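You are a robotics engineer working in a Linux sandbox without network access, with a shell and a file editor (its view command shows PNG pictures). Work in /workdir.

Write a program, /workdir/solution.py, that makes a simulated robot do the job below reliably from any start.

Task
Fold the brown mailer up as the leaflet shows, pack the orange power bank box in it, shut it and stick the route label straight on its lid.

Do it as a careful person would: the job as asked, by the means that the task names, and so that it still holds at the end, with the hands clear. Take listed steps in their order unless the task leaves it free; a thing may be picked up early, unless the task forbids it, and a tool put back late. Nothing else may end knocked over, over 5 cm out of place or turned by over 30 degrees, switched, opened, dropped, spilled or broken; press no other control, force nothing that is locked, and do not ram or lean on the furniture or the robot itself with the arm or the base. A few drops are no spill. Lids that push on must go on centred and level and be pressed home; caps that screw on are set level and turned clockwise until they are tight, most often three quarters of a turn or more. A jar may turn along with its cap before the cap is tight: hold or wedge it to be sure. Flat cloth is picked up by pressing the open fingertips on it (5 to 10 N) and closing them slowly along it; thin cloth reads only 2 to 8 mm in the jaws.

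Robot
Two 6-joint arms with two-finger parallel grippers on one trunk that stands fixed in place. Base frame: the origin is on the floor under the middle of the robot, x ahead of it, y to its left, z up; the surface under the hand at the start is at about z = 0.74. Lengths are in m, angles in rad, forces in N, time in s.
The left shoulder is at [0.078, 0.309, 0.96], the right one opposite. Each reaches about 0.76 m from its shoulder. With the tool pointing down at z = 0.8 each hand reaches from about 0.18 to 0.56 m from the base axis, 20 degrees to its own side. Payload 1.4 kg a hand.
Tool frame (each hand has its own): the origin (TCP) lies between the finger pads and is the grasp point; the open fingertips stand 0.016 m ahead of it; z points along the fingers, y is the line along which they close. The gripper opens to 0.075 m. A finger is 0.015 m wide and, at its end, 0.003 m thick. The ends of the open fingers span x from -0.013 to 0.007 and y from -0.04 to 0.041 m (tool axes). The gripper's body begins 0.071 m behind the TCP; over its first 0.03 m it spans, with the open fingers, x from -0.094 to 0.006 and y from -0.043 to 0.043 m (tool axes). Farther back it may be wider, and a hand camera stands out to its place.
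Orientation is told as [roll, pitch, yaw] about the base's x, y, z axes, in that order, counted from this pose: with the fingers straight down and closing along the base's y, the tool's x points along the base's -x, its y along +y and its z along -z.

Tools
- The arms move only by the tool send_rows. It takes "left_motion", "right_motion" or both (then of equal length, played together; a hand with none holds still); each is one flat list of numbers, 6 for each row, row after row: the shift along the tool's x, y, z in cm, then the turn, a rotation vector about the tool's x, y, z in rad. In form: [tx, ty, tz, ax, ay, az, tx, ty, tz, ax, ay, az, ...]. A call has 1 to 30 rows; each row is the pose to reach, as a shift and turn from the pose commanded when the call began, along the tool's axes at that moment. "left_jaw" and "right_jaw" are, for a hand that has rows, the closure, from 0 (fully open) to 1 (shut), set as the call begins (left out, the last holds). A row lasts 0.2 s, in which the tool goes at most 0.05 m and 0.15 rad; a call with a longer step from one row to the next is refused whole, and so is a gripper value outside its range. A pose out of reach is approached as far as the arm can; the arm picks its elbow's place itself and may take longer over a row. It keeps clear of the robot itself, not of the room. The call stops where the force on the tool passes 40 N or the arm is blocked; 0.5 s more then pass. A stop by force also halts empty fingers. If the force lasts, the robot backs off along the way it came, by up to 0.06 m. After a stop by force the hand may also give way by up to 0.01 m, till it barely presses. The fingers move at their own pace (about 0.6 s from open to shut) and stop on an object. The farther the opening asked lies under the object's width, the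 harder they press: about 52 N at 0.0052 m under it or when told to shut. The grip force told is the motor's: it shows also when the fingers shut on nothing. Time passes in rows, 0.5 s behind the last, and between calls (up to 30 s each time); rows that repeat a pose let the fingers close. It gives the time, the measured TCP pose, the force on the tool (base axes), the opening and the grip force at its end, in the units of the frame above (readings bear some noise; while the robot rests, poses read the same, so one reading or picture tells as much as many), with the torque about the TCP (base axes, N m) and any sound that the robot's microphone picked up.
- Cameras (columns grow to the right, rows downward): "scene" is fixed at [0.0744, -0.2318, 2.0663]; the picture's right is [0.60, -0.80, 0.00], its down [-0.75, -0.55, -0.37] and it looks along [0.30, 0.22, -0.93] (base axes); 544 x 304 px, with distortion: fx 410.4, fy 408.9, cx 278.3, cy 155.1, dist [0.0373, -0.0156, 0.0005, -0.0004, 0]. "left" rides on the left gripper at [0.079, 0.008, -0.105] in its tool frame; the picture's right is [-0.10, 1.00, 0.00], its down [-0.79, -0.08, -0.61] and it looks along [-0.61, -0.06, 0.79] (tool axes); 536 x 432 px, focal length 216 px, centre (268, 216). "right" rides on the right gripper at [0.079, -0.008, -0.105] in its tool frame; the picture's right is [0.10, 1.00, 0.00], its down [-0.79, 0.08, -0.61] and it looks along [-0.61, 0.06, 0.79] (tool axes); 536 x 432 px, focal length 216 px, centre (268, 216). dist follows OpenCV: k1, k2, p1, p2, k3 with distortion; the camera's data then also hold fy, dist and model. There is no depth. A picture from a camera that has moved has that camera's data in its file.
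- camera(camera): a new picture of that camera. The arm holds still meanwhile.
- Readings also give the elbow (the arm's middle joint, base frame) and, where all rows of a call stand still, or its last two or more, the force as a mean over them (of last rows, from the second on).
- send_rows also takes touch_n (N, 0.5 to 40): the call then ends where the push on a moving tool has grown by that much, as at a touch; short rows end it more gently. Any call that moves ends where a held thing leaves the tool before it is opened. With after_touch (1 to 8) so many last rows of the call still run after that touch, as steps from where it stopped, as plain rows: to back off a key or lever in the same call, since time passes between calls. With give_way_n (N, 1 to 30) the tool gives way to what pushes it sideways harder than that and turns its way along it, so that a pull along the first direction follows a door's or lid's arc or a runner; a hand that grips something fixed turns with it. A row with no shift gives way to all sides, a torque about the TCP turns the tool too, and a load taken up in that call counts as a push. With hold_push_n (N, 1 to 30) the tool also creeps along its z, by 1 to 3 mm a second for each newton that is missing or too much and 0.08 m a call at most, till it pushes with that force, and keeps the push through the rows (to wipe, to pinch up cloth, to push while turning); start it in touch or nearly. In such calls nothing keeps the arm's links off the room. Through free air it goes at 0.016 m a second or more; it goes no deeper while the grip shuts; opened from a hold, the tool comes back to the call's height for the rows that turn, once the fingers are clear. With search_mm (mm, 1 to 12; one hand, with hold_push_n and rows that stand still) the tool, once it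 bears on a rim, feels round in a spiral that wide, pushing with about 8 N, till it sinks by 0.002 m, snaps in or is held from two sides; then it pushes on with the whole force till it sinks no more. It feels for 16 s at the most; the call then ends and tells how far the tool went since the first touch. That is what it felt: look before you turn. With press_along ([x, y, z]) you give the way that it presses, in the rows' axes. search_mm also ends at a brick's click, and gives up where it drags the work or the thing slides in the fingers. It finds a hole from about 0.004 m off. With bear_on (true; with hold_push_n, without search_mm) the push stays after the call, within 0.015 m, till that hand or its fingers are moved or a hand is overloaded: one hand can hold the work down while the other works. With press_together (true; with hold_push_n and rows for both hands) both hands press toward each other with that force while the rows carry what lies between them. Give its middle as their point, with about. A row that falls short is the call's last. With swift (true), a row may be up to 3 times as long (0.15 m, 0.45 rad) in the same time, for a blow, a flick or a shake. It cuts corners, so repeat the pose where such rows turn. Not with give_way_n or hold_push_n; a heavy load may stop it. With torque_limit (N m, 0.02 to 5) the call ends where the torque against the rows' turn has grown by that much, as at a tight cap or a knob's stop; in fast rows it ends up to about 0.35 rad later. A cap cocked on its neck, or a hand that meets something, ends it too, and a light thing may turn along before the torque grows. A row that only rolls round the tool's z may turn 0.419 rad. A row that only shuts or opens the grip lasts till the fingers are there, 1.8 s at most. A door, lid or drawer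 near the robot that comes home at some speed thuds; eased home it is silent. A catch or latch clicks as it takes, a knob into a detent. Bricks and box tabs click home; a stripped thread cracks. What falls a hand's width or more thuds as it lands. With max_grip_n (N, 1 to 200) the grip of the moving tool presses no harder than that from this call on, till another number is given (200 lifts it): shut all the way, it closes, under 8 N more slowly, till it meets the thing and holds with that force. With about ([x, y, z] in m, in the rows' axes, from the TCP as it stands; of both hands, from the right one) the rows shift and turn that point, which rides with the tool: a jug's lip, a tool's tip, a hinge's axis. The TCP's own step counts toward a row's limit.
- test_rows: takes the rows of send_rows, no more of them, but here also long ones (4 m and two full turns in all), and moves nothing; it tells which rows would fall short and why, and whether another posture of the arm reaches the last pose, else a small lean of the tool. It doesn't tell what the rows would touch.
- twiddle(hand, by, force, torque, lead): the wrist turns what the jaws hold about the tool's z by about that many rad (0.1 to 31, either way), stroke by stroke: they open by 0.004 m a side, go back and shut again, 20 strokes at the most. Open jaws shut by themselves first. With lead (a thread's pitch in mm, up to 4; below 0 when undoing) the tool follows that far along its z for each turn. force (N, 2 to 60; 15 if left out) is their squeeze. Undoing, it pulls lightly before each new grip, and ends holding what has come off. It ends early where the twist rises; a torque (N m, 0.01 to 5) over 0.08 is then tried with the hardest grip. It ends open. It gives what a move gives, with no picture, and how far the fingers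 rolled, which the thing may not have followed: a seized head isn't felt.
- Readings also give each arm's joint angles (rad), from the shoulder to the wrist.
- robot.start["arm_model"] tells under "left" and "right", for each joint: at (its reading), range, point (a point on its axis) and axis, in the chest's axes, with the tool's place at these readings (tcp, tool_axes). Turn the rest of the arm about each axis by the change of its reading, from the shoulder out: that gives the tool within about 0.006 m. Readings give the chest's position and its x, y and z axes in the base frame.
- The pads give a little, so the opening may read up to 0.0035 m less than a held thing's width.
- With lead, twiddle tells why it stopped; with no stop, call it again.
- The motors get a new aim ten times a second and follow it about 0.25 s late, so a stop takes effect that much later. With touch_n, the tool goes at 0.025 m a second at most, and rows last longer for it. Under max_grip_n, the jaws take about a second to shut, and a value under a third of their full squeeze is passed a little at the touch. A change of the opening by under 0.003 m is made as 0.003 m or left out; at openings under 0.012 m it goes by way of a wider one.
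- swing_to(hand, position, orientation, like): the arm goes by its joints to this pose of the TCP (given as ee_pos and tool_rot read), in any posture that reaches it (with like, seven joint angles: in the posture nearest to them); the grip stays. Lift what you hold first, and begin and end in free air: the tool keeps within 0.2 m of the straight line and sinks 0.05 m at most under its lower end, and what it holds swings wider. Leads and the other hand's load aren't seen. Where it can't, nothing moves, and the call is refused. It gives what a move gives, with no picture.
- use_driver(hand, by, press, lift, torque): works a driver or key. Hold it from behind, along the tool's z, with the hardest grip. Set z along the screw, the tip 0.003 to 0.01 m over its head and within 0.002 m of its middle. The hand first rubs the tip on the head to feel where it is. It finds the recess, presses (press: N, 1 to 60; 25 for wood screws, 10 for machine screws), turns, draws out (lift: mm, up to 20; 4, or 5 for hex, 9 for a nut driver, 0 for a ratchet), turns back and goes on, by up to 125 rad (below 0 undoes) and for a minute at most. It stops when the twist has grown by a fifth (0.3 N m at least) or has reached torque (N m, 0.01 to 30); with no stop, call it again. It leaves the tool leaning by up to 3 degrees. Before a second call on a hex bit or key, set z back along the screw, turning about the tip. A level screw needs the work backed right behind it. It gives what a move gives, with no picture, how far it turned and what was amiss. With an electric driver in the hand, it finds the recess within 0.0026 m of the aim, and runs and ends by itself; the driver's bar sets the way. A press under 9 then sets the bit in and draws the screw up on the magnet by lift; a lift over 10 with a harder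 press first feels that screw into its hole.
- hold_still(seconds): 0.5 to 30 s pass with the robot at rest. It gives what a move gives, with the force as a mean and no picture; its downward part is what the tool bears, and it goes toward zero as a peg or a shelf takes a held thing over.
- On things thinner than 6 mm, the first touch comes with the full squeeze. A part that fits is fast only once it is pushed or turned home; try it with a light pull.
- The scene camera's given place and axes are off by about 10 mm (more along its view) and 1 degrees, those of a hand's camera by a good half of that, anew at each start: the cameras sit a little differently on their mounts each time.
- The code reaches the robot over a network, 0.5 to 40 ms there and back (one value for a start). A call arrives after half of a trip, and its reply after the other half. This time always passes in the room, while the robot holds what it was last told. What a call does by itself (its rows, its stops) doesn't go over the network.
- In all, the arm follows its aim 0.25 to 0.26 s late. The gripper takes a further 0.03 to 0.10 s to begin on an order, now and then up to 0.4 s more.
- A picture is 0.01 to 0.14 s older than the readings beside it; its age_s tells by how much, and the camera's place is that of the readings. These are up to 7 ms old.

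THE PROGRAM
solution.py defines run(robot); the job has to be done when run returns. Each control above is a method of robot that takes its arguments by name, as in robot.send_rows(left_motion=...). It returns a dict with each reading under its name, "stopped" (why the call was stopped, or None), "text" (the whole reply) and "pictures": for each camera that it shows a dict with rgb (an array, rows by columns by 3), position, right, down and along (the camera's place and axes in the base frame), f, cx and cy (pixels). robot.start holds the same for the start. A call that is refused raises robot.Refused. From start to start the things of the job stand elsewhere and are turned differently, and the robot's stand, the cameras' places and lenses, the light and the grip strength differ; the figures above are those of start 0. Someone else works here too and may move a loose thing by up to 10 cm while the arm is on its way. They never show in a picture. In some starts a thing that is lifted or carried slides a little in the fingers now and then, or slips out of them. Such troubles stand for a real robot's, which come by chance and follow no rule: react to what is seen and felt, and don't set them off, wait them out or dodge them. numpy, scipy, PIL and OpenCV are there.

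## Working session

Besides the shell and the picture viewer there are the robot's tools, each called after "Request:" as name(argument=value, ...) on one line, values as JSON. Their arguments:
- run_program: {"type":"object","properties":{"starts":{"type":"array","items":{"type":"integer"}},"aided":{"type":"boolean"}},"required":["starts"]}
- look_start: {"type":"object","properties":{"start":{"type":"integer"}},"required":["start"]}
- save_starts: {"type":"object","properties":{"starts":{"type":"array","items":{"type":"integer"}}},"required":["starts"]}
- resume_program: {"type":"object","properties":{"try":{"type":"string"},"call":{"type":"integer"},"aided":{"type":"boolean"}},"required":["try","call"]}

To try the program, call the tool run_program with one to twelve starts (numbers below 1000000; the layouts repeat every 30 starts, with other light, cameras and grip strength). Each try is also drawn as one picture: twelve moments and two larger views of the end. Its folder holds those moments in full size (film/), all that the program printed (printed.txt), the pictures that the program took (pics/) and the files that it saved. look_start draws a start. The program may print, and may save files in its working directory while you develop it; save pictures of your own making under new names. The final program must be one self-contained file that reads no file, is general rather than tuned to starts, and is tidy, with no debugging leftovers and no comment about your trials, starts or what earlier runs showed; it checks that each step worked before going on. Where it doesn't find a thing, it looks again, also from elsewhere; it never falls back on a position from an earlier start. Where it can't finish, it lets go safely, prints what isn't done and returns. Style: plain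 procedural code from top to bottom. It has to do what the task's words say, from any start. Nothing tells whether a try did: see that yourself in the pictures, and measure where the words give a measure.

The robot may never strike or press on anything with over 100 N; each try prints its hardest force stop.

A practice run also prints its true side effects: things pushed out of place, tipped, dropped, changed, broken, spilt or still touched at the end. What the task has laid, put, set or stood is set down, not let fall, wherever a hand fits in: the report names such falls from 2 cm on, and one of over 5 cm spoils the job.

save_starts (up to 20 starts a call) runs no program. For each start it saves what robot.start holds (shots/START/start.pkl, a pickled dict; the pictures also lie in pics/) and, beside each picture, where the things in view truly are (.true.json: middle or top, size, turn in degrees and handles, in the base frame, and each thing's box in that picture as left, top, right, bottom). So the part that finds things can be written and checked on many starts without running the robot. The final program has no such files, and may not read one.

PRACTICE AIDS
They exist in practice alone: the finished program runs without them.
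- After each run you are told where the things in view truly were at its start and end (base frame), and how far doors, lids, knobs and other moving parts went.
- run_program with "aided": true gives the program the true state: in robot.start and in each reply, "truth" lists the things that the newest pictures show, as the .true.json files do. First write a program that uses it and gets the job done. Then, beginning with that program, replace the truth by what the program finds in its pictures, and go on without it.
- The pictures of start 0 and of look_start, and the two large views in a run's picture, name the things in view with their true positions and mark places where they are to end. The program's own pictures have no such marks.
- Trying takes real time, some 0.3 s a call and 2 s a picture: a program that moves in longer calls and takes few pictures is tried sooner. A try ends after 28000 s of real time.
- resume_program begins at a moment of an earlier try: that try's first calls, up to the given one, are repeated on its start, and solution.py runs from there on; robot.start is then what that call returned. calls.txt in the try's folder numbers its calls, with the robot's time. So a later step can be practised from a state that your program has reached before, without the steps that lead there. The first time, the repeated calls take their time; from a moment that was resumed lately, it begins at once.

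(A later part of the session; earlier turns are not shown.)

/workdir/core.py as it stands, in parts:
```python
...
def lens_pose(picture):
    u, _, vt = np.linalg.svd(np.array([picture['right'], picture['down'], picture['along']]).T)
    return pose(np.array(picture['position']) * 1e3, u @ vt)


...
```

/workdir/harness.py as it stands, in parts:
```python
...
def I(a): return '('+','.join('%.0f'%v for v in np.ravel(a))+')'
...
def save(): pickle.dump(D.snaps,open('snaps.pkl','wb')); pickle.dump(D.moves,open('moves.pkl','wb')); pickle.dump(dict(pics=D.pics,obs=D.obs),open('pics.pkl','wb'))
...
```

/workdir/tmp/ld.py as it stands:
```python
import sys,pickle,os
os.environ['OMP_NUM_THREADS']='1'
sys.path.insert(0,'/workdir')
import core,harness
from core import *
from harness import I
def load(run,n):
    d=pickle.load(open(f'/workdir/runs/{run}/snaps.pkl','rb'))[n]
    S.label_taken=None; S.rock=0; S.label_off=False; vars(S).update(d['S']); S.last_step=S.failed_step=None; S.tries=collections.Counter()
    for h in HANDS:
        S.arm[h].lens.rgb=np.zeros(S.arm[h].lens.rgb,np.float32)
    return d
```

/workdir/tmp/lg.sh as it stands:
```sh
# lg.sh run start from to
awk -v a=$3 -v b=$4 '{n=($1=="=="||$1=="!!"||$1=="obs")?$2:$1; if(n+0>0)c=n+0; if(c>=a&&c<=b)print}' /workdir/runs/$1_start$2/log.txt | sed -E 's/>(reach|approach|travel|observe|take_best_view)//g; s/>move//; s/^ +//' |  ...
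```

Request:
run_program(starts=[138,139,144,145,146,147,148,149], aided=true)

```text
start 138: the program ran to its end; ended at 1525 s after 777 calls; force stops 2, the hardest at 40 N; side effects: none; picture: runs/100_start138/film.png
truly, at the start (base frame, m): brown mailer middle [0.509, -0.08, 0.741], turned 78.0 degrees; orange power bank box middle [0.498, 0.252, 0.755], turned -160.0 degrees; brown mailer inside top [0.505, -0.079, 0.743], turned 78.0 degrees; route label middle [0.529, -0.36, 0.815], turned -112.0 degrees; label feeder middle [0.572, -0.377, 0.777], turned -112.0 degrees; brown mailer left inner wall middle [0.472, -0.259, 0.741], turned to -0.0 degrees (shut 90.0, open 0.0); brown mailer left wall top middle [0.479, -0.228, 0.741], turned to -0.0 degrees (shut 90.0, open 0.0); brown mailer left back ear middle [0.409, -0.169, 0.741], turned to 0.0 degrees (shut 90.0, open 0.0)
truly, at the end (base frame, m): brown mailer middle [0.429, 0.169, 0.741], turned -72.0 degrees; orange power bank box middle [0.498, 0.595, 0.755], turned -161.0 degrees; brown mailer inside top [0.433, 0.17, 0.743], turned -72.0 degrees; route label middle [0.529, -0.36, 0.815], turned -112.0 degrees; brown mailer left lid wing middle [0.468, 0.284, 0.846], turned to 0.5 degrees (shut 90.0, open 0.0); brown mailer left wall top middle [0.404, 0.25, 0.801], turned to 81.1 degrees (shut 90.0, open 0.0); brown mailer left outer wall middle [0.403, 0.253, 0.771], turned to 89.6 degrees (shut 90.0, open 0.0); brown mailer left inner wall middle [0.405, 0.246, 0.773], turned to 98.1 degrees (shut 90.0, open 0.0); brown mailer front wall middle [0.38, 0.153, 0.771], turned to 89.9 degrees (shut 90.0, open 0.0); label feeder middle [0.572, -0.377, 0.777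], turned -112.0 degrees; brown mailer tuck flap middle [0.528, 0.2, 0.915], turned to -1.2 degrees (shut 90.0, open 0.0)
truly, parts that move: brown mailer left inner wall turns from 90 (shut) to 0 (open) degrees: -0 at the start, -0 to 108 on the way, 98.1 at the end; brown mailer left wall top turns from 90 (shut) to 0 (open) degrees: -0 at the start, -0 to 99.3 on the way, 81.1 at the end; brown mailer left back ear turns from 90 (shut) to 0 (open) degrees: 0 at the start, -78.9 to 157.2 on the way, 89.5 at the end; brown mailer left lid wing turns from 90 (shut) to 0 (open) degrees: 0 at the start, 0 to 0.5 on the way, 0.5 at the end; brown mailer right inner wall turns from 90 (shut) to 0 (open) degrees: -0 at the start, -0 to 110.7 on the way, 97.7 at the end; brown mailer right wall top turns from 90 (shut) to 0 (open) degrees: -0 at the start, -0 to 99.3 on the way, 81.5 at the end; brown mailer right back ear turns from 90 (shut) to 0 (open) degrees: 0 at the start, -78.9 to 156.7 on the way, 89.5 at the end; brown mailer right lid wing turns from 90 (shut) to 0 (open) degrees: 0 at the start, 0 to 0.2 on the way, 0.2 at the end
132 pinch_front went wrong: stopped in row 2 (right hand): the force on the tool passed its limit at 40 N (the readings are from after the stop); the commanded pose is now the measured one
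189 pinch_front went wrong: stopped in row 2 (right hand): the force on the tool passed its limit at 40 N (the readings are from after the stop); the commanded pose is now the measured one
608 pack_bank went wrong: the power bank box is not where it was
629 pack_bank went wrong: there is no room for the hand
640 pack_bank went wrong: there is no room for the hand
651 pack_bank went wrong: there is no room for the hand
662 pack_bank went wrong: there is no room for the hand
673 pack_bank went wrong: there is no room for the hand
684 pack_bank went wrong: there is no room for the hand
695 pack_bank went wrong: there is no room for the hand
706 pack_bank went wrong: there is no room for the hand
717 pack_bank went wrong: there is no room for the hand
728 pack_bank went wrong: there is no room for the hand
739 pack_bank went wrong: there is no room for the hand
750 pack_bank went wrong: there is no room for the hand
761 pack_bank went wrong: there is no room for the hand
772 Not done: the mailer is not packed and shut

start 139: the program ran to its end; ended at 1005 s after 578 calls; force stops 0; side effects: none; picture: runs/100_start139/film.png
truly, at the start (base frame, m): brown mailer middle [0.409, 0.23, 0.741], turned -27.0 degrees; orange power bank box middle [0.368, 0.548, 0.755], turned -144.0 degrees; brown mailer inside top [0.41, 0.234, 0.743], turned -27.0 degrees; route label middle [0.519, -0.117, 0.815], turned -99.0 degrees; brown mailer left lid wing middle [0.395, 0.418, 0.741], turned to 0.0 degrees (shut 90.0, open 0.0); brown mailer left back ear middle [0.35, 0.35, 0.741], turned to 0.0 degrees (shut 90.0, open 0.0); brown mailer left inner wall middle [0.246, 0.315, 0.741], turned to -0.0 degrees (shut 90.0, open 0.0); brown mailer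 left wall top middle [0.275, 0.3, 0.741], turned to -0.0 degrees (shut 90.0, open 0.0); brown mailer left outer wall middle [0.304, 0.285, 0.741], turned to -0.0 degrees (shut 90.0, open 0.0); brown mailer lid middle [0.483, 0.373, 0.741], turned to -0.0 degrees (shut 90.0, open 0.0); brown mailer back wall middle [0.446, 0.302, 0.741], turned to -0.0 degrees (shut 90.0, open 0.0); brown mailer tuck flap middle [0.518, 0.44, 0.741], turned to -0.0 degrees (shut 90.0, open 0.0); brown mailer left front ear middle [0.277, 0.209, 0.741], turned to -0.0 degrees (shut 90.0, open 0.0); brown mailer right lid wing middle [0.57, 0.327, 0.741], turned to 0.0 degrees (shut 90.0, open 0.0); brown mailer front wall middle [0.371, 0.159, 0.741], turned to 0.0 degrees (shut 90.0, open 0.0); brown mailer right back ear middle [0.541, 0.251, 0.741], turned to 0.0 degrees (shut 90.0, open 0.0)
truly, at the end (base frame, m): route label middle [0.434, 0.11, 0.8], turned -83.0 degrees; brown mailer left wall top middle [0.42, 0.216, 0.801], turned to 82.2 degrees (shut 90.0, open 0.0); brown mailer left outer wall middle [0.419, 0.219, 0.771], turned to 89.6 degrees (shut 90.0, open 0.0); brown mailer left inner wall middle [0.42, 0.212, 0.773], turned to 97.0 degrees (shut 90.0, open 0.0); brown mailer left lid wing middle [0.422, 0.207, 0.777], turned to 91.3 degrees (shut 90.0, open 0.0)
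truly, parts that move: brown mailer left lid wing turns from 90 (shut) to 0 (open) degrees: 0 at the start, 0 to 154.2 on the way, 91.3 at the end; brown mailer left back ear turns from 90 (shut) to 0 (open) degrees: 0 at the start, -74.3 to 155.3 on the way, 89.5 at the end; brown mailer left inner wall turns from 90 (shut) to 0 (open) degrees: -0 at the start, -0 to 110.3 on the way, 97 at the end; brown mailer left wall top turns from 90 (shut) to 0 (open) degrees: -0 at the start, -0.1 to 99.4 on the way, 82.2 at the end; brown mailer left outer wall turns from 90 (shut) to 0 (open) degrees: -0 at the start, -0 to 90.5 on the way, 89.6 at the end; brown mailer lid turns from 90 (shut) to 0 (open) degrees: -0 at the start, -44.7 to 91.5 on the way, 91.4 at the end; brown mailer back wall turns from 90 (shut) to 0 (open) degrees: -0 at the start, -1.4 to 159.8 on the way, 91.2 at the end; brown mailer tuck flap turns from 90 (shut) to 0 (open) degrees: -0 at the start, -5.1 to 118.1 on the way, 88.1 at the end
573 The label lies 3 mm and 1 degrees off its place.
573 Done.

start 144: the program ran to its end; ended at 1070 s after 596 calls; force stops 1, the hardest at 40 N; side effects: none; picture: runs/100_start144/film.png
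truly, at the start (base frame, m): brown mailer middle [0.382, 0.036, 0.741], turned -111.0 degrees; orange power bank box middle [0.274, 0.235, 0.755], turned 175.0 degrees; brown mailer inside top [0.386, 0.035, 0.743], turned -111.0 degrees; route label middle [0.478, -0.367, 0.815], turned -55.0 degrees; brown mailer front wall middle [0.307, 0.065, 0.741], turned to 0.0 degrees (shut 90.0, open 0.0); brown mailer left front ear middle [0.347, 0.165, 0.741], turned to -0.0 degrees (shut 90.0, open 0.0); brown mailer right inner wall middle [0.317, -0.134, 0.741], turned to -0.0 degrees (shut 90.0, open 0.0); brown mailer right wall top middle [0.328, -0.105, 0.741], turned to -0.0 degrees (shut 90.0, open 0.0); brown mailer left outer wall middle [0.425, 0.146, 0.741], turned to -0.0 degrees (shut 90.0, open 0.0); brown mailer right outer wall middle [0.34, -0.074, 0.741], turned to -0.0 degrees (shut 90.0, open 0.0); brown mailer right back ear middle [0.418, -0.093, 0.741], turned to 0.0 degrees (shut 90.0, open 0.0); brown mailer left wall top middle [0.437, 0.177, 0.741], turned to -0.0 degrees (shut 90.0, open 0.0); brown mailer right front ear middle [0.27, -0.035, 0.741], turned to -0.0 degrees (shut 90.0, open 0.0); brown mailer left inner wall middle [0.448, 0.207, 0.741], turned to -0.0 degrees (shut 90.0, open 0.0); brown mailer right lid wing middle [0.497, -0.113, 0.741], turned to 0.0 degrees (shut 90.0, open 0.0); brown mailer left back ear middle [0.495, 0.108, 0.741], turned to 0.0 degrees (shut 90.0, open 0.0)
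truly, at the end (base frame, m): route label middle [0.433, 0.106, 0.8], turned -82.0 degrees; brown mailer left wall top middle [0.417, 0.212, 0.801], turned to 81.7 degrees (shut 90.0, open 0.0); label feeder middle [0.516, -0.341, 0.777], turned -55.0 degrees; brown mailer left outer wall middle [0.416, 0.215, 0.771], turned to 89.6 degrees (shut 90.0, open 0.0); brown mailer left inner wall middle [0.417, 0.208, 0.773], turned to 97.5 degrees (shut 90.0, open 0.0); brown mailer left lid wing middle [0.419, 0.203, 0.777], turned to 91.6 degrees (shut 90.0, open 0.0)
truly, parts that move: brown mailer front wall turns from 90 (shut) to 0 (open) degrees: 0 at the start, 0 to 140.5 on the way, 89.1 at the end; brown mailer left front ear turns from 90 (shut) to 0 (open) degrees: -0 at the start, -8.5 to 159.7 on the way, 89.4 at the end; brown mailer right inner wall turns from 90 (shut) to 0 (open) degrees: -0 at the start, -0 to 108.9 on the way, 97.8 at the end; brown mailer right wall top turns from 90 (shut) to 0 (open) degrees: -0 at the start, -0 to 99.4 on the way, 81.4 at the end; brown mailer left outer wall turns from 90 (shut) to 0 (open) degrees: -0 at the start, -0 to 90.4 on the way, 89.6 at the end; brown mailer right outer wall turns from 90 (shut) to 0 (open) degrees: -0 at the start, -0 to 90.4 on the way, 89.6 at the end; brown mailer right back ear turns from 90 (shut) to 0 (open) degrees: 0 at the start, -78.2 to 151.9 on the way, 89.5 at the end; brown mailer left wall top turns from 90 (shut) to 0 (open) degrees: -0 at the start, -0 to 99.6 on the way, 81.7 at the end
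137 carry_by_front went wrong: stopped in row 4 (left hand): the force on the tool passed its limit at 40 N (the readings are from after the stop); the commanded pose is now the measured one
591 The label lies 2 mm and 0 degrees off its place.
591 Done.

start 145: the program ran to its end; ended at 1210 s after 693 calls; force stops 1, the hardest at 40 N; side effects: none; picture: runs/100_start145/film.png
truly, at the start (base frame, m): brown mailer middle [0.483, 0.208, 0.741], turned -135.0 degrees; orange power bank box middle [0.386, 0.421, 0.755], turned 137.0 degrees; brown mailer inside top [0.486, 0.205, 0.743], turned -135.0 degrees; route label middle [0.504, -0.318, 0.815], turned -55.0 degrees; label feeder middle [0.542, -0.292, 0.777], turned -55.0 degrees; brown mailer front wall middle [0.426, 0.265, 0.741], turned to 0.0 degrees (shut 90.0, open 0.0); brown mailer left front ear middle [0.504, 0.34, 0.741], turned to -0.0 degrees (shut 90.0, open 0.0); brown mailer right front ear middle [0.351, 0.189, 0.741], turned to -0.0 degrees (shut 90.0, open 0.0)
truly, at the end (base frame, m): brown mailer middle [0.433, 0.008, 0.741], turned -78.0 degrees; orange power bank box middle [0.471, 0.547, 0.755], turned 137.0 degrees; brown mailer inside top [0.437, 0.009, 0.743], turned -78.0 degrees; route label middle [0.504, -0.318, 0.815], turned -55.0 degrees; brown mailer left inner wall middle [0.396, 0.181, 0.761], turned to -0.5 degrees (shut 90.0, open 0.0)
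truly, parts that move: brown mailer front wall turns from 90 (shut) to 0 (open) degrees: 0 at the start, 0 to 140.7 on the way, 83.5 at the end; brown mailer left front ear turns from 90 (shut) to 0 (open) degrees: -0 at the start, -8.8 to 163.9 on the way, 82.4 at the end; brown mailer right front ear turns from 90 (shut) to 0 (open) degrees: -0 at the start, -8.8 to -0 on the way, -1 at the end; brown mailer left outer wall turns from 90 (shut) to 0 (open) degrees: -0 at the start, -2.4 to 4.2 on the way, -0 at the end; brown mailer left wall top turns from 90 (shut) to 0 (open) degrees: -0 at the start, -0 to 55.7 on the way, 33.3 at the end; brown mailer left inner wall turns from 90 (shut) to 0 (open) degrees: -0 at the start, -2.4 to 8.9 on the way, -0.5 at the end; brown mailer left back ear turns from 90 (shut) to 0 (open) degrees: 0 at the start, -78.9 to 158 on the way, 90.4 at the end; brown mailer right outer wall turns from 90 (shut) to 0 (open) degrees: -0 at the start, -0 to 1 on the way, 0.5 at the end
165 carry_by_front went wrong: stopped in row 4 (left hand): the force on the tool passed its limit at 40 N (the readings are from after the stop); the commanded pose is now the measured one
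390 roll_side went wrong: the side wall is not between the fingers
497 roll_side went wrong: the side wall is not between the fingers
547 roll_side went wrong: the side wall is not between the fingers
597 roll_side went wrong: the side wall is not between the fingers
671 roll_side went wrong: the side wall is not between the fingers
687 Not done: a side wall is not rolled in

start 146: the program ran to its end; ended at 1007 s after 585 calls; force stops 1, the hardest at 40 N; side effects: none; picture: runs/100_start146/film.png
truly, at the start (base frame, m): brown mailer middle [0.424, -0.05, 0.741], turned 28.0 degrees; orange power bank box middle [0.565, 0.209, 0.755], turned 43.0 degrees; brown mailer inside top [0.422, -0.046, 0.743], turned 28.0 degrees; route label middle [0.432, -0.438, 0.815], turned -62.0 degrees; brown mailer left inner wall middle [0.262, -0.134, 0.741], turned to -0.0 degrees (shut 90.0, open 0.0); brown mailer left wall top middle [0.29, -0.12, 0.741], turned to -0.0 degrees (shut 90.0, open 0.0); brown mailer left outer wall middle [0.32, -0.104, 0.741], turned to -0.0 degrees (shut 90.0, open 0.0); brown mailer left front ear middle [0.366, -0.17, 0.741], turned to -0.0 degrees (shut 90.0, open 0.0); brown mailer left back ear middle [0.292, -0.029, 0.741], turned to 0.0 degrees (shut 90.0, open 0.0); brown mailer front wall middle [0.462, -0.121, 0.741], turned to 0.0 degrees (shut 90.0, open 0.0); brown mailer back wall middle [0.386, 0.022, 0.741], turned to -0.0 degrees (shut 90.0, open 0.0); brown mailer left lid wing middle [0.262, 0.047, 0.741], turned to 0.0 degrees (shut 90.0, open 0.0); brown mailer tuck flap middle [0.314, 0.16, 0.741], turned to -0.0 degrees (shut 90.0, open 0.0); brown mailer lid middle [0.349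, 0.093, 0.741], turned to -0.0 degrees (shut 90.0, open 0.0); label feeder middle [0.472, -0.417, 0.777], turned -62.0 degrees; brown mailer right front ear middle [0.556, -0.07, 0.741], turned to -0.0 degrees (shut 90.0, open 0.0)
truly, at the end (base frame, m): route label middle [0.427, 0.104, 0.8], turned -82.0 degrees; label feeder middle [0.472, -0.417, 0.777], turned -62.0 degrees; brown mailer left wall top middle [0.414, 0.211, 0.801], turned to 82.2 degrees (shut 90.0, open 0.0); brown mailer left outer wall middle [0.413, 0.214, 0.771], turned to 89.6 degrees (shut 90.0, open 0.0); brown mailer left inner wall middle [0.414, 0.207, 0.773], turned to 97.0 degrees (shut 90.0, open 0.0); brown mailer left lid wing middle [0.416, 0.203, 0.777], turned to 90.3 degrees (shut 90.0, open 0.0)
truly, parts that move: brown mailer left inner wall turns from 90 (shut) to 0 (open) degrees: -0 at the start, -0 to 109.5 on the way, 97 at the end; brown mailer left wall top turns from 90 (shut) to 0 (open) degrees: -0 at the start, -0 to 99.4 on the way, 82.2 at the end; brown mailer left outer wall turns from 90 (shut) to 0 (open) degrees: -0 at the start, -0 to 90.4 on the way, 89.6 at the end; brown mailer left front ear turns from 90 (shut) to 0 (open) degrees: -0 at the start, -7.5 to 158.9 on the way, 89.4 at the end; brown mailer left back ear turns from 90 (shut) to 0 (open) degrees: 0 at the start, -78.9 to 158.4 on the way, 89.5 at the end; brown mailer front wall turns from 90 (shut) to 0 (open) degrees: 0 at the start, 0 to 140.1 on the way, 89.2 at the end; brown mailer back wall turns from 90 (shut) to 0 (open) degrees: -0 at the start, -1.5 to 161.7 on the way, 91.2 at the end; brown mailer left lid wing turns from 90 (shut) to 0 (open) degrees: 0 at the start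, 0 to 153.4 on the way, 90.3 at the end
97 pinch_front went wrong: stopped in row 2 (right hand): the force on the tool passed its limit at 40 N (the readings are from after the stop); the commanded pose is now the measured one
580 The label lies 3 mm and 1 degrees off its place.
580 Done.

start 147: the program ran to its end; ended at 476 s after 247 calls; force stops 0; side effects: none; picture: runs/100_start147/film.png
truly, at the start (base frame, m): brown mailer middle [0.426, 0.0, 0.741], turned 72.0 degrees; orange power bank box middle [0.462, 0.384, 0.755], turned -85.0 degrees; brown mailer inside top [0.422, 0.002, 0.743], turned 72.0 degrees; route label middle [0.364, -0.382, 0.815], turned -121.0 degrees; brown mailer right back ear middle [0.384, 0.127, 0.741], turned to 0.0 degrees (shut 90.0, open 0.0); brown mailer right lid wing middle [0.304, 0.144, 0.741], turned to 0.0 degrees (shut 90.0, open 0.0); brown mailer right wall top middle [0.473, 0.144, 0.741], turned to -0.0 degrees (shut 90.0, open 0.0); brown mailer right inner wall middle [0.483, 0.174, 0.741], turned to -0.0 degrees (shut 90.0, open 0.0); brown mailer right outer wall middle [0.462, 0.112, 0.741], turned to -0.0 degrees (shut 90.0, open 0.0); brown mailer lid middle [0.273, 0.051, 0.741], turned to -0.0 degrees (shut 90.0, open 0.0); brown mailer back wall middle [0.348, 0.026, 0.741], turned to -0.0 degrees (shut 90.0, open 0.0); brown mailer left lid wing middle [0.242, -0.043, 0.741], turned to 0.0 degrees (shut 90.0, open 0.0); brown mailer left back ear middle [0.316, -0.077, 0.741], turned to 0.0 degrees (shut 90.0, open 0.0); brown mailer tuck flap middle [0.201, 0.074, 0.741], turned to -0.0 degrees (shut 90.0, open 0.0); brown mailer left wall top middle [0.378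, -0.143, 0.741], turned to -0.0 degrees (shut 90.0, open 0.0); brown mailer right front ear middle [0.535, 0.078, 0.741], turned to -0.0 degrees (shut 90.0, open 0.0)
truly, at the end (base frame, m): brown mailer middle [0.426, 0.0, 0.741], turned 72.0 degrees; orange power bank box middle [0.462, 0.384, 0.755], turned -85.0 degrees; brown mailer inside top [0.422, 0.002, 0.743], turned 72.0 degrees; route label middle [0.364, -0.382, 0.815], turned -121.0 degrees; label feeder middle [0.403, -0.406, 0.777], turned -121.0 degrees; brown mailer left inner wall middle [0.368, -0.173, 0.741], turned to -0.0 degrees (shut 90.0, open 0.0); brown mailer right lid wing middle [0.304, 0.144, 0.741], turned to 0.0 degrees (shut 90.0, open 0.0)
truly, parts that move: brown mailer right back ear turns from 90 (shut) to 0 (open) degrees: 0 at the start, 0 to 0 on the way, 0 at the end; brown mailer right lid wing turns from 90 (shut) to 0 (open) degrees: 0 at the start, 0 to 0 on the way, 0 at the end; brown mailer right wall top turns from 90 (shut) to 0 (open) degrees: -0 at the start, -0 to -0 on the way, -0 at the end; brown mailer right inner wall turns from 90 (shut) to 0 (open) degrees: -0 at the start, -0 to -0 on the way, -0 at the end; brown mailer right outer wall turns from 90 (shut) to 0 (open) degrees: -0 at the start, -0 to -0 on the way, -0 at the end; brown mailer lid turns from 90 (shut) to 0 (open) degrees: -0 at the start, -0 to -0 on the way, -0 at the end; brown mailer back wall turns from 90 (shut) to 0 (open) degrees: -0 at the start, -0 to -0 on the way, -0 at the end; brown mailer left lid wing turns from 90 (shut) to 0 (open) degrees: 0 at the start, 0 to 0 on the way, 0 at the end
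84 Measuring up went wrong: the blank was moved
161 Measuring up went wrong: the blank was moved
243 Measuring up went wrong: the blank was moved
243 Not done: the arms could not be calibrated

start 148: the program ran to its end; ended at 1055 s after 610 calls; force stops 0; side effects: none; picture: runs/100_start148/film.png
truly, at the start (base frame, m): brown mailer middle [0.461, 0.129, 0.741], turned -120.0 degrees; orange power bank box middle [0.524, 0.47, 0.755], turned -110.0 degrees; brown mailer inside top [0.464, 0.127, 0.743], turned -120.0 degrees; route label middle [0.462, -0.218, 0.815], turned -110.0 degrees; label feeder middle [0.505, -0.233, 0.777], turned -110.0 degrees; brown mailer left front ear middle [0.446, 0.262, 0.741], turned to -0.0 degrees (shut 90.0, open 0.0); brown mailer right inner wall middle [0.368, -0.029, 0.741], turned to -0.0 degrees (shut 90.0, open 0.0)
truly, at the end (base frame, m): route label middle [0.432, 0.087, 0.8], turned -82.0 degrees; brown mailer left wall top middle [0.417, 0.194, 0.801], turned to 82.4 degrees (shut 90.0, open 0.0); brown mailer left front ear middle [0.388, 0.19, 0.77], turned to 89.4 degrees (shut 90.0, open 0.0); brown mailer left outer wall middle [0.417, 0.198, 0.771], turned to 89.6 degrees (shut 90.0, open 0.0); brown mailer left inner wall middle [0.418, 0.191, 0.773], turned to 96.9 degrees (shut 90.0, open 0.0); brown mailer left lid wing middle [0.42, 0.184, 0.777], turned to 97.4 degrees (shut 90.0, open 0.0)
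truly, parts that move: brown mailer left front ear turns from 90 (shut) to 0 (open) degrees: -0 at the start, -6.8 to 157.9 on the way, 89.4 at the end; brown mailer right inner wall turns from 90 (shut) to 0 (open) degrees: -0 at the start, -0 to 110 on the way, 98.7 at the end; brown mailer front wall turns from 90 (shut) to 0 (open) degrees: 0 at the start, 0 to 139.7 on the way, 89.2 at the end; brown mailer left outer wall turns from 90 (shut) to 0 (open) degrees: -0 at the start, -0 to 90.4 on the way, 89.6 at the end; brown mailer left wall top turns from 90 (shut) to 0 (open) degrees: -0 at the start, -0 to 99.5 on the way, 82.4 at the end; brown mailer left inner wall turns from 90 (shut) to 0 (open) degrees: -0 at the start, -0 to 110.2 on the way, 96.9 at the end; brown mailer left back ear turns from 90 (shut) to 0 (open) degrees: 0 at the start, -74.5 to 168.3 on the way, 89.5 at the end; brown mailer back wall turns from 90 (shut) to 0 (open) degrees: -0 at the start, -0 to 159.9 on the way, 91.2 at the end
605 The label lies 4 mm and 1 degrees off its place.
605 Done.

start 149: the program ran to its end; ended at 993 s after 566 calls; force stops 0; side effects: none; picture: runs/100_start149/film.png
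truly, at the start (base frame, m): brown mailer middle [0.466, -0.051, 0.741], turned -11.0 degrees; orange power bank box middle [0.327, 0.24, 0.755], turned -163.0 degrees; brown mailer inside top [0.467, -0.047, 0.743], turned -11.0 degrees; route label middle [0.404, -0.318, 0.815], turned -113.0 degrees; brown mailer left back ear middle [0.376, 0.048, 0.741], turned to 0.0 degrees (shut 90.0, open 0.0); brown mailer left lid wing middle [0.4, 0.126, 0.741], turned to 0.0 degrees (shut 90.0, open 0.0); brown mailer left inner wall middle [0.287, -0.016, 0.741], turned to -0.0 degrees (shut 90.0, open 0.0); brown mailer left wall top middle [0.318, -0.022, 0.741], turned to -0.0 degrees (shut 90.0, open 0.0); brown mailer left outer wall middle [0.35, -0.028, 0.741], turned to -0.0 degrees (shut 90.0, open 0.0); brown mailer lid middle [0.497, 0.106, 0.741], turned to -0.0 degrees (shut 90.0, open 0.0); brown mailer back wall middle [0.482, 0.029, 0.741], turned to -0.0 degrees (shut 90.0, open 0.0); brown mailer tuck flap middle [0.512, 0.181, 0.741], turned to -0.0 degrees (shut 90.0, open 0.0); brown mailer left front ear middle [0.345, -0.108, 0.741], turned to -0.0 degrees (shut 90.0, open 0.0); label feeder middle [0.446, -0.336, 0.777], turned -113.0 degrees; brown mailer front wall middle [0.45, -0.13, 0.741], turned to 0.0 degrees (shut 90.0, open 0.0); brown mailer right lid wing middle [0.594, 0.088, 0.741], turned to 0.0 degrees (shut 90.0, open 0.0)
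truly, at the end (base frame, m): route label middle [0.435, 0.108, 0.8], turned -80.0 degrees; label feeder middle [0.446, -0.336, 0.777], turned -113.0 degrees; brown mailer left wall top middle [0.419, 0.215, 0.801], turned to 83.0 degrees (shut 90.0, open 0.0); brown mailer left outer wall middle [0.418, 0.219, 0.771], turned to 89.6 degrees (shut 90.0, open 0.0); brown mailer left inner wall middle [0.419, 0.212, 0.773], turned to 96.2 degrees (shut 90.0, open 0.0); brown mailer left lid wing middle [0.422, 0.207, 0.777], turned to 92.6 degrees (shut 90.0, open 0.0)
truly, parts that move: brown mailer left back ear turns from 90 (shut) to 0 (open) degrees: 0 at the start, -77.4 to 155.2 on the way, 89.5 at the end; brown mailer left lid wing turns from 90 (shut) to 0 (open) degrees: 0 at the start, 0 to 157.1 on the way, 92.6 at the end; brown mailer left inner wall turns from 90 (shut) to 0 (open) degrees: -0 at the start, -0 to 110.3 on the way, 96.2 at the end; brown mailer left wall top turns from 90 (shut) to 0 (open) degrees: -0 at the start, -0 to 99.5 on the way, 83 at the end; brown mailer left outer wall turns from 90 (shut) to 0 (open) degrees: -0 at the start, -0 to 90.4 on the way, 89.6 at the end; brown mailer lid turns from 90 (shut) to 0 (open) degrees: -0 at the start, -43.8 to 91.4 on the way, 91.4 at the end; brown mailer back wall turns from 90 (shut) to 0 (open) degrees: -0 at the start, -0.1 to 160.7 on the way, 91.3 at the end; brown mailer tuck flap turns from 90 (shut) to 0 (open) degrees: -0 at the start, -5.1 to 116.5 on the way, 88.2 at the end
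561 The label lies 1 mm and 0 degrees off its place.
561 Done.
```

```bash
cd /workdir; grep -n 'calibration\|^!!' runs/100_start147/log.txt | cut -c1-150; python - <<'E'
import sys; sys.path.insert(0,'/workdir/tmp')
from ld import *
P=pickle.load(open('/workdir/runs/100_start147/pics.pkl','rb'))['pics']
print([(p['n'],p['where'][-22:]) for p in P if p['camera']=='scene'])
E
```

```text
54:!! 84 Measuring up went wrong: the blank was moved
102:!! 161 Measuring up went wrong: the blank was moved
154:!! 243 Measuring up went wrong: the blank was moved
155:!! 243 Not done: the arms could not be calibrated
[(5, 'brate>survey>find>look'), (6, 'brate>survey>find>look'), (7, 'brate>survey>find>look'), (8, 'brate>survey>find>look'), (14, 'brate>survey>find>look'), (16, 'brate>survey>find>look'), (19, 'brate>survey>find>look'), (84, 'up:2826>calibrate>look'), (85, 'brate>survey>find>look'), (86, 'brate>survey>find>look'), (87, 'brate>survey>find>look'), (88, 'brate>survey>find>look'), (91, 'brate>survey>find>look'), (93, 'brate>survey>find>look'), (96, 'brate>survey>find>look'), (161, 'up:2826>calibrate>look'), (162, 'brate>survey>find>look'), (163, 'brate>survey>find>look'), (164, 'brate>survey>find>look'), (165, 'brate>survey>find>look'), (172, 'brate>survey>find>look'), (175, 'brate>survey>find>look'), (179, 'brate>survey>find>look'), (243, 'up:2826>calibrate>look')]
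```

```bash
cd /workdir && grep -n '^==\|^!!' runs/100_start138/log.txt | cut -c1-130 | head -42;  bash tmp/lg.sh 100 138 596 632 170
```

```text
50:== 79 park_bank at (510,-81,78) t=132 cpu=19
61:== 90 shove_blank at (510,-81,78) t=156 cpu=20
66:== 96 pinch_front at (470,-62,64) t=167 cpu=22
80:== 110 pinch_front at (467,-59,64) t=190 cpu=24
94:== 124 pinch_front at (463,-57,63) t=214 cpu=25
103:!! 132 pinch_front went wrong: stopped in row 2 (right hand): the force on the tool passed its limit at 40 N (the readings are
117:== 148 pinch_front at (457,-54,62) t=253 cpu=29
131:== 164 pinch_front at (459,-57,64) t=278 cpu=30
145:== 180 pinch_front at (457,-56,64) t=303 cpu=31
154:!! 189 pinch_front went wrong: stopped in row 2 (right hand): the force on the tool passed its limit at 40 N (the readings are
168:== 205 pinch_front at (453,-55,64) t=339 cpu=35
182:== 221 pinch_front at (455,-56,65) t=362 cpu=37
196:== 237 pinch_front at (451,-54,65) t=385 cpu=38
210:== 253 pinch_front at (447,-53,64) t=409 cpu=39
224:== 269 pinch_front at (445,-51,64) t=433 cpu=40
238:== 285 carry_by_front (410,60,0) at (442,-50,64) t=456 cpu=42
265:== 314 fold_front at (422,81,2) t=500 cpu=45
281:== 330 raise_back at (428,76,2) t=539 cpu=47
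305:== 357 fold_back at (432,58,2) t=590 cpu=49
333:== 386 carry_by_front (410,20,-85) at (433,59,3) t=634 cpu=52
345:== 401 carry_by_front (410,20,-85) at (431,65,-41) t=657 cpu=56
358:== 415 fold_ear front ear- at (408,24,-85) t=687 cpu=62
379:== 439 fold_ear back ear- at (409,22,-85) t=732 cpu=64
393:== 455 nudge_back at (407,21,-84) t=760 cpu=66
400:== 462 roll_side - at (405,22,-84) t=774 cpu=66
441:== 505 let_go right 30 55 at (403,16,-84) t=829 cpu=68
445:== 508 carry_by_side (410,120,-92) at (403,16,-84) t=832 cpu=70
458:== 522 fold_ear front ear+ at (409,115,-93) t=853 cpu=71
472:== 538 fold_ear back ear+ at (411,116,-93) t=880 cpu=72
486:== 554 roll_side + at (412,116,-93) t=907 cpu=74
529:== 599 carry_by_side (425,170,-72) at (410,114,-94) t=965 cpu=85
533:== 603 let_go left 30 65 at (427,162,-73) t=983 cpu=89
537:== 606 pack_bank at (427,162,-73) t=991 cpu=94
540:!! 608 pack_bank went wrong: the power bank box is not where it was
556:== 629 pack_bank at (429,168,-72) t=1051 cpu=114
558:!! 629 pack_bank went wrong: there is no room for the hand
568:== 640 pack_bank at (429,168,-72) t=1086 cpu=134
570:!! 640 pack_bank went wrong: there is no room for the hand
580:== 651 pack_bank at (429,169,-72) t=1122 cpu=153
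582:!! 651 pack_bank went wrong: there is no room for the hand
592:== 662 pack_bank at (429,169,-72) t=1158 cpu=174
594:!! 662 pack_bank went wrong: there is no room for the hand
596 fold_sides:2850>roll_side>let_go r(84,-43,66)e(-1,-0,1)g26/0 
obs 599 slr err(1,-1,-0) 
== 599 carry_by_side (425,170,-72) at (410,114,-94) t=965 cpu=85
600 pack_and_shut:2856>carry_by_side>carry>make_room>park r(626,-170,234)e(-2,3,-0)g26/0 
601 pack_and_shut:2856>carry_by_side>carry l(-85,-5,24)e(-1,-9,0)g9/32 box(-47,13,20)
obs 603 sl err(-1,1,1) 
== 603 let_go left 30 65 at (427,162,-73) t=983 cpu=89
604 pack_and_shut:2856>let_go l(-86,-6,24)e(-1,-2,-0)g9/32 box(-6,5,1)
605 pack_and_shut:2856>let_go>set_jaws l(-86,-3,25)e(0,-1,1)g30/0 in-=98
606 pack_and_shut:2856>let_go l(-86,-36,81)e(5,0,3)g30/0 
== 606 pack_bank at (427,162,-73) t=991 cpu=94
plan 14 side=-1 turned=0 lean=6
607 pack_and_shut:2856>pack_bank>take_bank l(-347,155,75)e(-2,1,-1)g75/0 bank(498,595,755,-161,0)
!! 608 pack_bank went wrong: the power bank box is not where it was
609 pack_and_shut:2856>with_both_hands>back_off l(-349,154,75)e(-3,3,-1)g75/0 
610 pack_and_shut:2856>with_both_hands>back_off>set_jaws l(-349,155,75)e(-3,3,-1)g75/0 
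611 pack_and_shut:2856>with_both_hands>back_off r(560,-426,233)e(-4,5,-1)g26/0 
612 pack_and_shut:2856>with_both_hands>back_off>set_jaws r(559,-426,233)e(-4,5,-1)g46/0 
613 pack_and_shut:2856>take_stock l(-15,93,229)e(-1,0,-4)g75/0 
obs 615 sl err(1,0,-0) 
617 pack_and_shut:2856>take_stock>find>park_free_hands>park l(-385,-114,234)e(1,-0,0)g75/0 
619 pack_and_shut:2856>take_stock>find l(-43,-26,269)e(0,1,-3)g75/0 
621 pack_and_shut:2856>take_stock>find>park_free_hands>park l(-385,-115,235)e(1,-0,1)g75/0 
622 pack_and_shut:2856>take_stock>find r(425,-203,292)e(-2,-1,-0)g46/0 
623 pack_and_shut:2856>take_stock>find r(426,-203,291)e(-2,-2,-1)g46/0 
625 pack_and_shut:2856>with_both_hands>park r(566,-425,235)e(-1,-1,1)g46/0 
626 pack_and_shut:2856>with_both_hands>park r(565,-425,235)e(-1,0,1)g46/0 
627 pack_and_shut:2856>take_stock l(-22,98,231)e(-1,1,-1)g75/0 
obs 629 sl err(1,-0,-0) 
== 629 pack_bank at (429,168,-72) t=1051 cpu=114
plan -150 side=1 turned=0 lean=0
!! 629 pack_bank went wrong: there is no room for the hand
630 pack_and_shut:2856>with_both_hands>back_off l(-20,100,232)e(1,-0,-0)g75/0 
631 pack_and_shut:2856>with_both_hands>back_off>set_jaws l(-20,100,232)e(1,-0,-0)g75/0 
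632 pack_and_shut:2856>with_both_hands>back_off r(567,-425,236)e(0,-2,2)g46/0 
```

```bash
cd /workdir && cat > tmp/pf.py <<'E'
"""pf.py run call... : full pictures of a run"""
import sys,pickle,cv2,numpy as np
from PIL import Image,ImageDraw
W=[]
for a in sys.argv[1:]:
    if 'start' in a: P=pickle.load(open(f'/workdir/runs/{a}/pics.pkl','rb'))['pics']; continue
    p=min(P,key=lambda p:abs(p['n']-int(a))); im=Image.fromarray(cv2.imdecode(p['picture']['rgb'],1))
    if p['camera']!='scene': im=im.rotate(180)
    ImageDraw.Draw(im).text((3,3),f"{p['n']} {p['camera']}",fill=(255,255,0)); W.append(im)
c=min(3,len(W)); H=max(w.size[1] for w in W); O=Image.new('RGB',(544*c,H*((len(W)+c-1)//c)))
for i,a in enumerate(W): O.paste(a,(i%c*544,i//c*H))
O.save('/workdir/tmp/a.png')
E
python tmp/pf.py 100_start138 608 618 624 100_start147 8 14 84; head -30 runs/100_start147/log.txt | cut -c1-120
```

```text
  1 measure_up:2826>calibrate>survey>park>travel l(406,370,235)e(-0,0,1)g75/0 bank(462,384,755,-85,0) label(364,-382,815
  2 measure_up:2826>calibrate>survey>park>travel>command_anew 
  3 measure_up:2826>calibrate>survey>park>travel r(-545,61,236)e(-0,0,2)g75/0 
  4 measure_up:2826>calibrate>survey>park>travel>command_anew 
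  9 measure_up:2826>calibrate>survey>find>travel l(299,146,257)e(-1,1,-0)g75/0 
  11 measure_up:2826>calibrate>survey>find>park_free_hands>park>travel l(405,369,234)e(0,-1,0)g75/0 
  12 measure_up:2826>calibrate>survey>find>travel r(-268,-42,301)e(-1,-1,2)g75/0 
  15 measure_up:2826>calibrate>survey>find>park_free_hands>park>travel r(-545,60,231)e(0,-0,-3)g75/0 
  17 measure_up:2826>calibrate>survey>find>travel l(190,105,263)e(-1,-0,-0)g75/0 
  20 measure_up:2826>calibrate>travel l(123,141,252)e(-38,153,113)g75/0 L5:132 
  21 measure_up:2826>calibrate>travel l(-10,58,138)e(-0,1,-0)g75/0 
  22 measure_up:2826>calibrate>sight_blank>wait 
  24 measure_up:2826>calibrate>travel l(86,54,95)e(-1,1,-2)g75/0 
  25 measure_up:2826>calibrate>sight_blank>wait 
  27 measure_up:2826>calibrate>travel l(-33,-49,175)e(-0,-1,1)g75/0 
  28 measure_up:2826>calibrate>sight_blank>wait 
  30 measure_up:2826>calibrate>travel l(189,155,123)e(-0,-1,-1)g75/0 
  31 measure_up:2826>calibrate>sight_blank>wait 
  33 measure_up:2826>calibrate>travel l(-19,141,136)e(-1,-0,-1)g75/0 
  34 measure_up:2826>calibrate>sight_blank>wait 
  36 measure_up:2826>calibrate>travel l(63,49,144)e(-1,1,-1)g75/0 
  37 measure_up:2826>calibrate>sight_blank>wait 
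  39 measure_up:2826>calibrate>travel l(168,-12,154)e(1,3,0)g75/0 
  40 measure_up:2826>calibrate>sight_blank>wait 
  42 measure_up:2826>calibrate>travel l(-1,130,170)e(1,1,1)g75/0 
  43 measure_up:2826>calibrate>sight_blank>wait 
  45 measure_up:2826>calibrate>travel l(108,90,165)e(-1,-0,-1)g75/0 
  46 measure_up:2826>calibrate>sight_blank>wait 
  48 measure_up:2826>calibrate>travel l(42,34,97)e(-2,-1,-0)g75/0 
  49 measure_up:2826>calibrate>sight_blank>wait 
```

View /workdir/tmp/a.png

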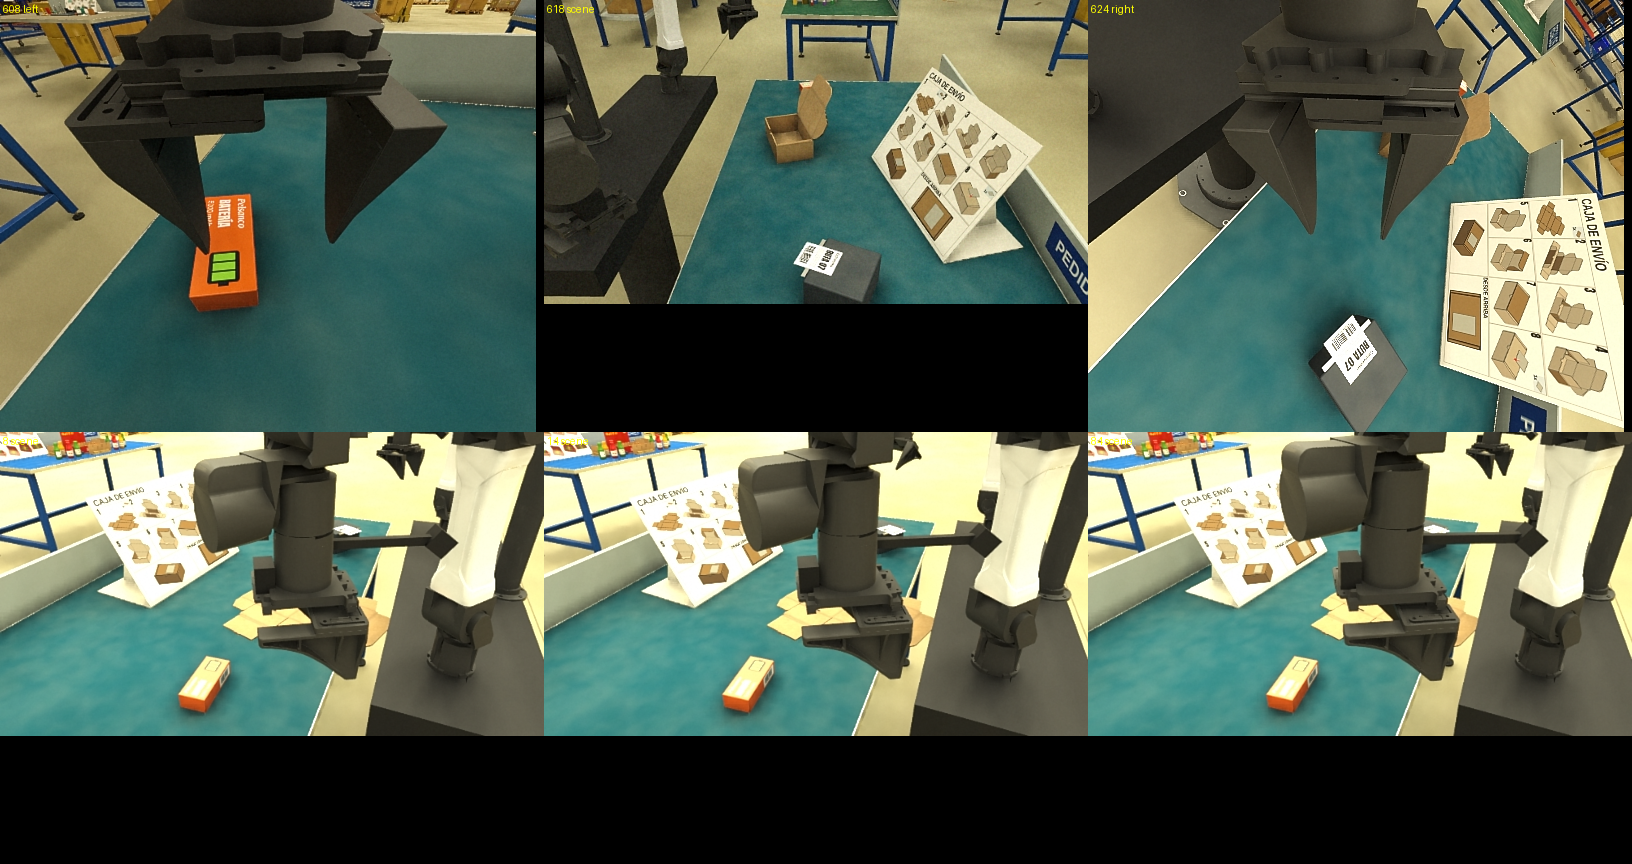

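```bash
cd /workdir && ls shots | tr '\n' ' '; python - <<'E'
import sys,glob; sys.path.insert(0,'/workdir/tmp')
from ld import *
C={}
for f in glob.glob('/workdir/shots/*/start.pkl'):
    p=pickle.load(open(f,'rb'))['pictures']['scene']; C[int(f.split('/')[-2])]=(lens_pose(p),p['f'])
for r in glob.glob('/workdir/runs/*_start*/pics.pkl'):
    n=int(r.split('start')[1].split('/')[0])
    if n in C: continue
    try:
        for p in pickle.load(open(r,'rb'))['pics']:
            if p['camera']=='scene': C[n]=(lens_pose(p['picture']),p['picture']['f']); break
    except Exception: pass
print()
print(' | '.join(f'{n}:{I(T[:3,3])}f{f:.0f}' for n,(T,f) in sorted(C.items())))
E
```

```text
0 1 10 11 12 13 14 15 16 17 18 19 2 20 21 22 23 24 25 26 27 28 29 3 4 5 6 7 8 9 
0:(74,-232,2066)f410 | 1:(168,173,1827)f298 | 2:(72,-161,1786)f410 | 3:(180,-68,1748)f370 | 4:(80,93,2099)f410 | 5:(46,-367,2072)f376 | 6:(14,-384,2095)f410 | 7:(191,-114,1755)f410 | 8:(238,-24,1829)f267 | 9:(271,327,1854)f282 | 10:(365,321,1793)f232 | 11:(100,-3,1807)f410 | 12:(331,-24,1776)f257 | 13:(350,-138,1793)f358 | 14:(-6,45,2108)f410 | 15:(397,-295,1811)f332 | 16:(22,-123,2150)f410 | 17:(364,-212,1856)f394 | 18:(38,145,2131)f410 | 19:(241,-163,1804)f302 | 20:(132,391,1805)f343 | 21:(66,-157,1757)f367 | 22:(258,-301,1809)f296 | 23:(89,-40,1800)f364 | 24:(238,-182,1843)f317 | 25:(149,-151,2129)f406 | 26:(138,-120,1780)f393 | 27:(16,383,2115)f410 | 28:(340,15,1854)f302 | 29:(133,-230,1752)f410 | 38:(242,-76,1822)f301 | 39:(247,92,1846)f357 | 45:(341,98,1861)f221 | 50:(166,-419,1643)f344 | 60:(109,-146,1784)f284 | 63:(255,37,1804)f368 | 68:(221,-127,1830)f294 | 71:(159,142,1829)f382 | 74:(185,-180,1805)f268 | 83:(109,-45,1818)f353 | 121:(288,-753,1317)f410 | 123:(117,-210,1772)f294 | 124:(114,72,1740)f410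 | 126:(-9,-789,1901)f410 | 128:(130,-101,1738)f410 | 133:(365,42,1867)f268 | 136:(114,-49,2206)f410 | 137:(155,-174,1836)f394 | 138:(534,-910,1386)f410 | 139:(127,-90,1798)f356 | 144:(246,-163,1828)f340 | 145:(285,-95,1850)f261 | 146:(214,86,1800)f324 | 147:(150,830,1251)f378 | 148:(343,11,1879)f250 | 149:(84,-460,2057)f410
```

Request:
save_starts(starts=[150,151,152,153,154,155,156,157,158,159,160,161,162,163,164,165,166,167,168,169])

```text
shots/150: start.pkl, pics/000_scene.true.json, pics/000_right.true.json, pics/000_left.true.json
shots/151: start.pkl, pics/000_scene.true.json, pics/000_right.true.json, pics/000_left.true.json
shots/152: start.pkl, pics/000_scene.true.json, pics/000_right.true.json, pics/000_left.true.json
shots/153: start.pkl, pics/000_scene.true.json, pics/000_right.true.json, pics/000_left.true.json
shots/154: start.pkl, pics/000_scene.true.json, pics/000_right.true.json, pics/000_left.true.json
shots/155: start.pkl, pics/000_scene.true.json, pics/000_right.true.json, pics/000_left.true.json
shots/156: start.pkl, pics/000_scene.true.json, pics/000_right.true.json, pics/000_left.true.json
shots/157: start.pkl, pics/000_scene.true.json, pics/000_right.true.json, pics/000_left.true.json
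shots/158: start.pkl, pics/000_scene.true.json, pics/000_right.true.json, pics/000_left.true.json
shots/159: start.pkl, pics/000_scene.true.json, pics/000_right.true.json, pics/000_left.true.json
shots/160: start.pkl, pics/000_scene.true.json, pics/000_right.true.json, pics/000_left.true.json
shots/161: start.pkl, pics/000_scene.true.json, pics/000_right.true.json, pics/000_left.true.json
shots/162: start.pkl, pics/000_scene.true.json, pics/000_right.true.json, pics/000_left.true.json
shots/163: start.pkl, pics/000_scene.true.json, pics/000_right.true.json, pics/000_left.true.json
shots/164: start.pkl, pics/000_scene.true.json, pics/000_right.true.json, pics/000_left.true.json
shots/165: start.pkl, pics/000_scene.true.json, pics/000_right.true.json, pics/000_left.true.json
shots/166: start.pkl, pics/000_scene.true.json, pics/000_right.true.json, pics/000_left.true.json
shots/167: start.pkl, pics/000_scene.true.json, pics/000_right.true.json, pics/000_left.true.json
shots/168: start.pkl, pics/000_scene.true.json, pics/000_right.true.json, pics/000_left.true.json
shots/169: start.pkl, pics/000_scene.true.json, pics/000_right.true.json, pics/000_left.true.json
```

Request:
save_starts(starts=[170,171,172,173,174,175,176,177,178,179,180,181,182,183,184,185,186,187,188,189])

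```text
shots/170: start.pkl, pics/000_scene.true.json, pics/000_right.true.json, pics/000_left.true.json
shots/171: start.pkl, pics/000_scene.true.json, pics/000_right.true.json, pics/000_left.true.json
shots/172: start.pkl, pics/000_scene.true.json, pics/000_right.true.json, pics/000_left.true.json
shots/173: start.pkl, pics/000_scene.true.json, pics/000_right.true.json, pics/000_left.true.json
shots/174: start.pkl, pics/000_scene.true.json, pics/000_right.true.json, pics/000_left.true.json
shots/175: start.pkl, pics/000_scene.true.json, pics/000_right.true.json, pics/000_left.true.json
shots/176: start.pkl, pics/000_scene.true.json, pics/000_right.true.json, pics/000_left.true.json
shots/177: start.pkl, pics/000_scene.true.json, pics/000_right.true.json, pics/000_left.true.json
shots/178: start.pkl, pics/000_scene.true.json, pics/000_right.true.json, pics/000_left.true.json
shots/179: start.pkl, pics/000_scene.true.json, pics/000_right.true.json, pics/000_left.true.json
shots/180: start.pkl, pics/000_scene.true.json, pics/000_right.true.json, pics/000_left.true.json
shots/181: start.pkl, pics/000_scene.true.json, pics/000_right.true.json, pics/000_left.true.json
shots/182: start.pkl, pics/000_scene.true.json, pics/000_right.true.json, pics/000_left.true.json
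shots/183: start.pkl, pics/000_scene.true.json, pics/000_right.true.json, pics/000_left.true.json
shots/184: start.pkl, pics/000_scene.true.json, pics/000_right.true.json, pics/000_left.true.json
shots/185: start.pkl, pics/000_scene.true.json, pics/000_right.true.json, pics/000_left.true.json
shots/186: start.pkl, pics/000_scene.true.json, pics/000_right.true.json, pics/000_left.true.json
shots/187: start.pkl, pics/000_scene.true.json, pics/000_right.true.json, pics/000_left.true.json
shots/188: start.pkl, pics/000_scene.true.json, pics/000_right.true.json, pics/000_left.true.json
shots/189: start.pkl, pics/000_scene.true.json, pics/000_right.true.json, pics/000_left.true.json
```

Request:
save_starts(starts=[190,191,192,193,194,195,196,197,198,199,100,101,102,103,104,105,106,107,108,109])

```text
shots/190: start.pkl, pics/000_scene.true.json, pics/000_right.true.json, pics/000_left.true.json
shots/191: start.pkl, pics/000_scene.true.json, pics/000_right.true.json, pics/000_left.true.json
shots/192: start.pkl, pics/000_scene.true.json, pics/000_right.true.json, pics/000_left.true.json
shots/193: start.pkl, pics/000_scene.true.json, pics/000_right.true.json, pics/000_left.true.json
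shots/194: start.pkl, pics/000_scene.true.json, pics/000_right.true.json, pics/000_left.true.json
shots/195: start.pkl, pics/000_scene.true.json, pics/000_right.true.json, pics/000_left.true.json
shots/196: start.pkl, pics/000_scene.true.json, pics/000_right.true.json, pics/000_left.true.json
shots/197: start.pkl, pics/000_scene.true.json, pics/000_right.true.json, pics/000_left.true.json
shots/198: start.pkl, pics/000_scene.true.json, pics/000_right.true.json, pics/000_left.true.json
shots/199: start.pkl, pics/000_scene.true.json, pics/000_right.true.json, pics/000_left.true.json
shots/100: start.pkl, pics/000_scene.true.json, pics/000_right.true.json, pics/000_left.true.json
shots/101: start.pkl, pics/000_scene.true.json, pics/000_right.true.json, pics/000_left.true.json
shots/102: start.pkl, pics/000_scene.true.json, pics/000_right.true.json, pics/000_left.true.json
shots/103: start.pkl, pics/000_scene.true.json, pics/000_right.true.json, pics/000_left.true.json
shots/104: start.pkl, pics/000_scene.true.json, pics/000_right.true.json, pics/000_left.true.json
shots/105: start.pkl, pics/000_scene.true.json, pics/000_right.true.json, pics/000_left.true.json
shots/106: start.pkl, pics/000_scene.true.json, pics/000_right.true.json, pics/000_left.true.json
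shots/107: start.pkl, pics/000_scene.true.json, pics/000_right.true.json, pics/000_left.true.json
shots/108: start.pkl, pics/000_scene.true.json, pics/000_right.true.json, pics/000_left.true.json
shots/109: start.pkl, pics/000_scene.true.json, pics/000_right.true.json, pics/000_left.true.json
```

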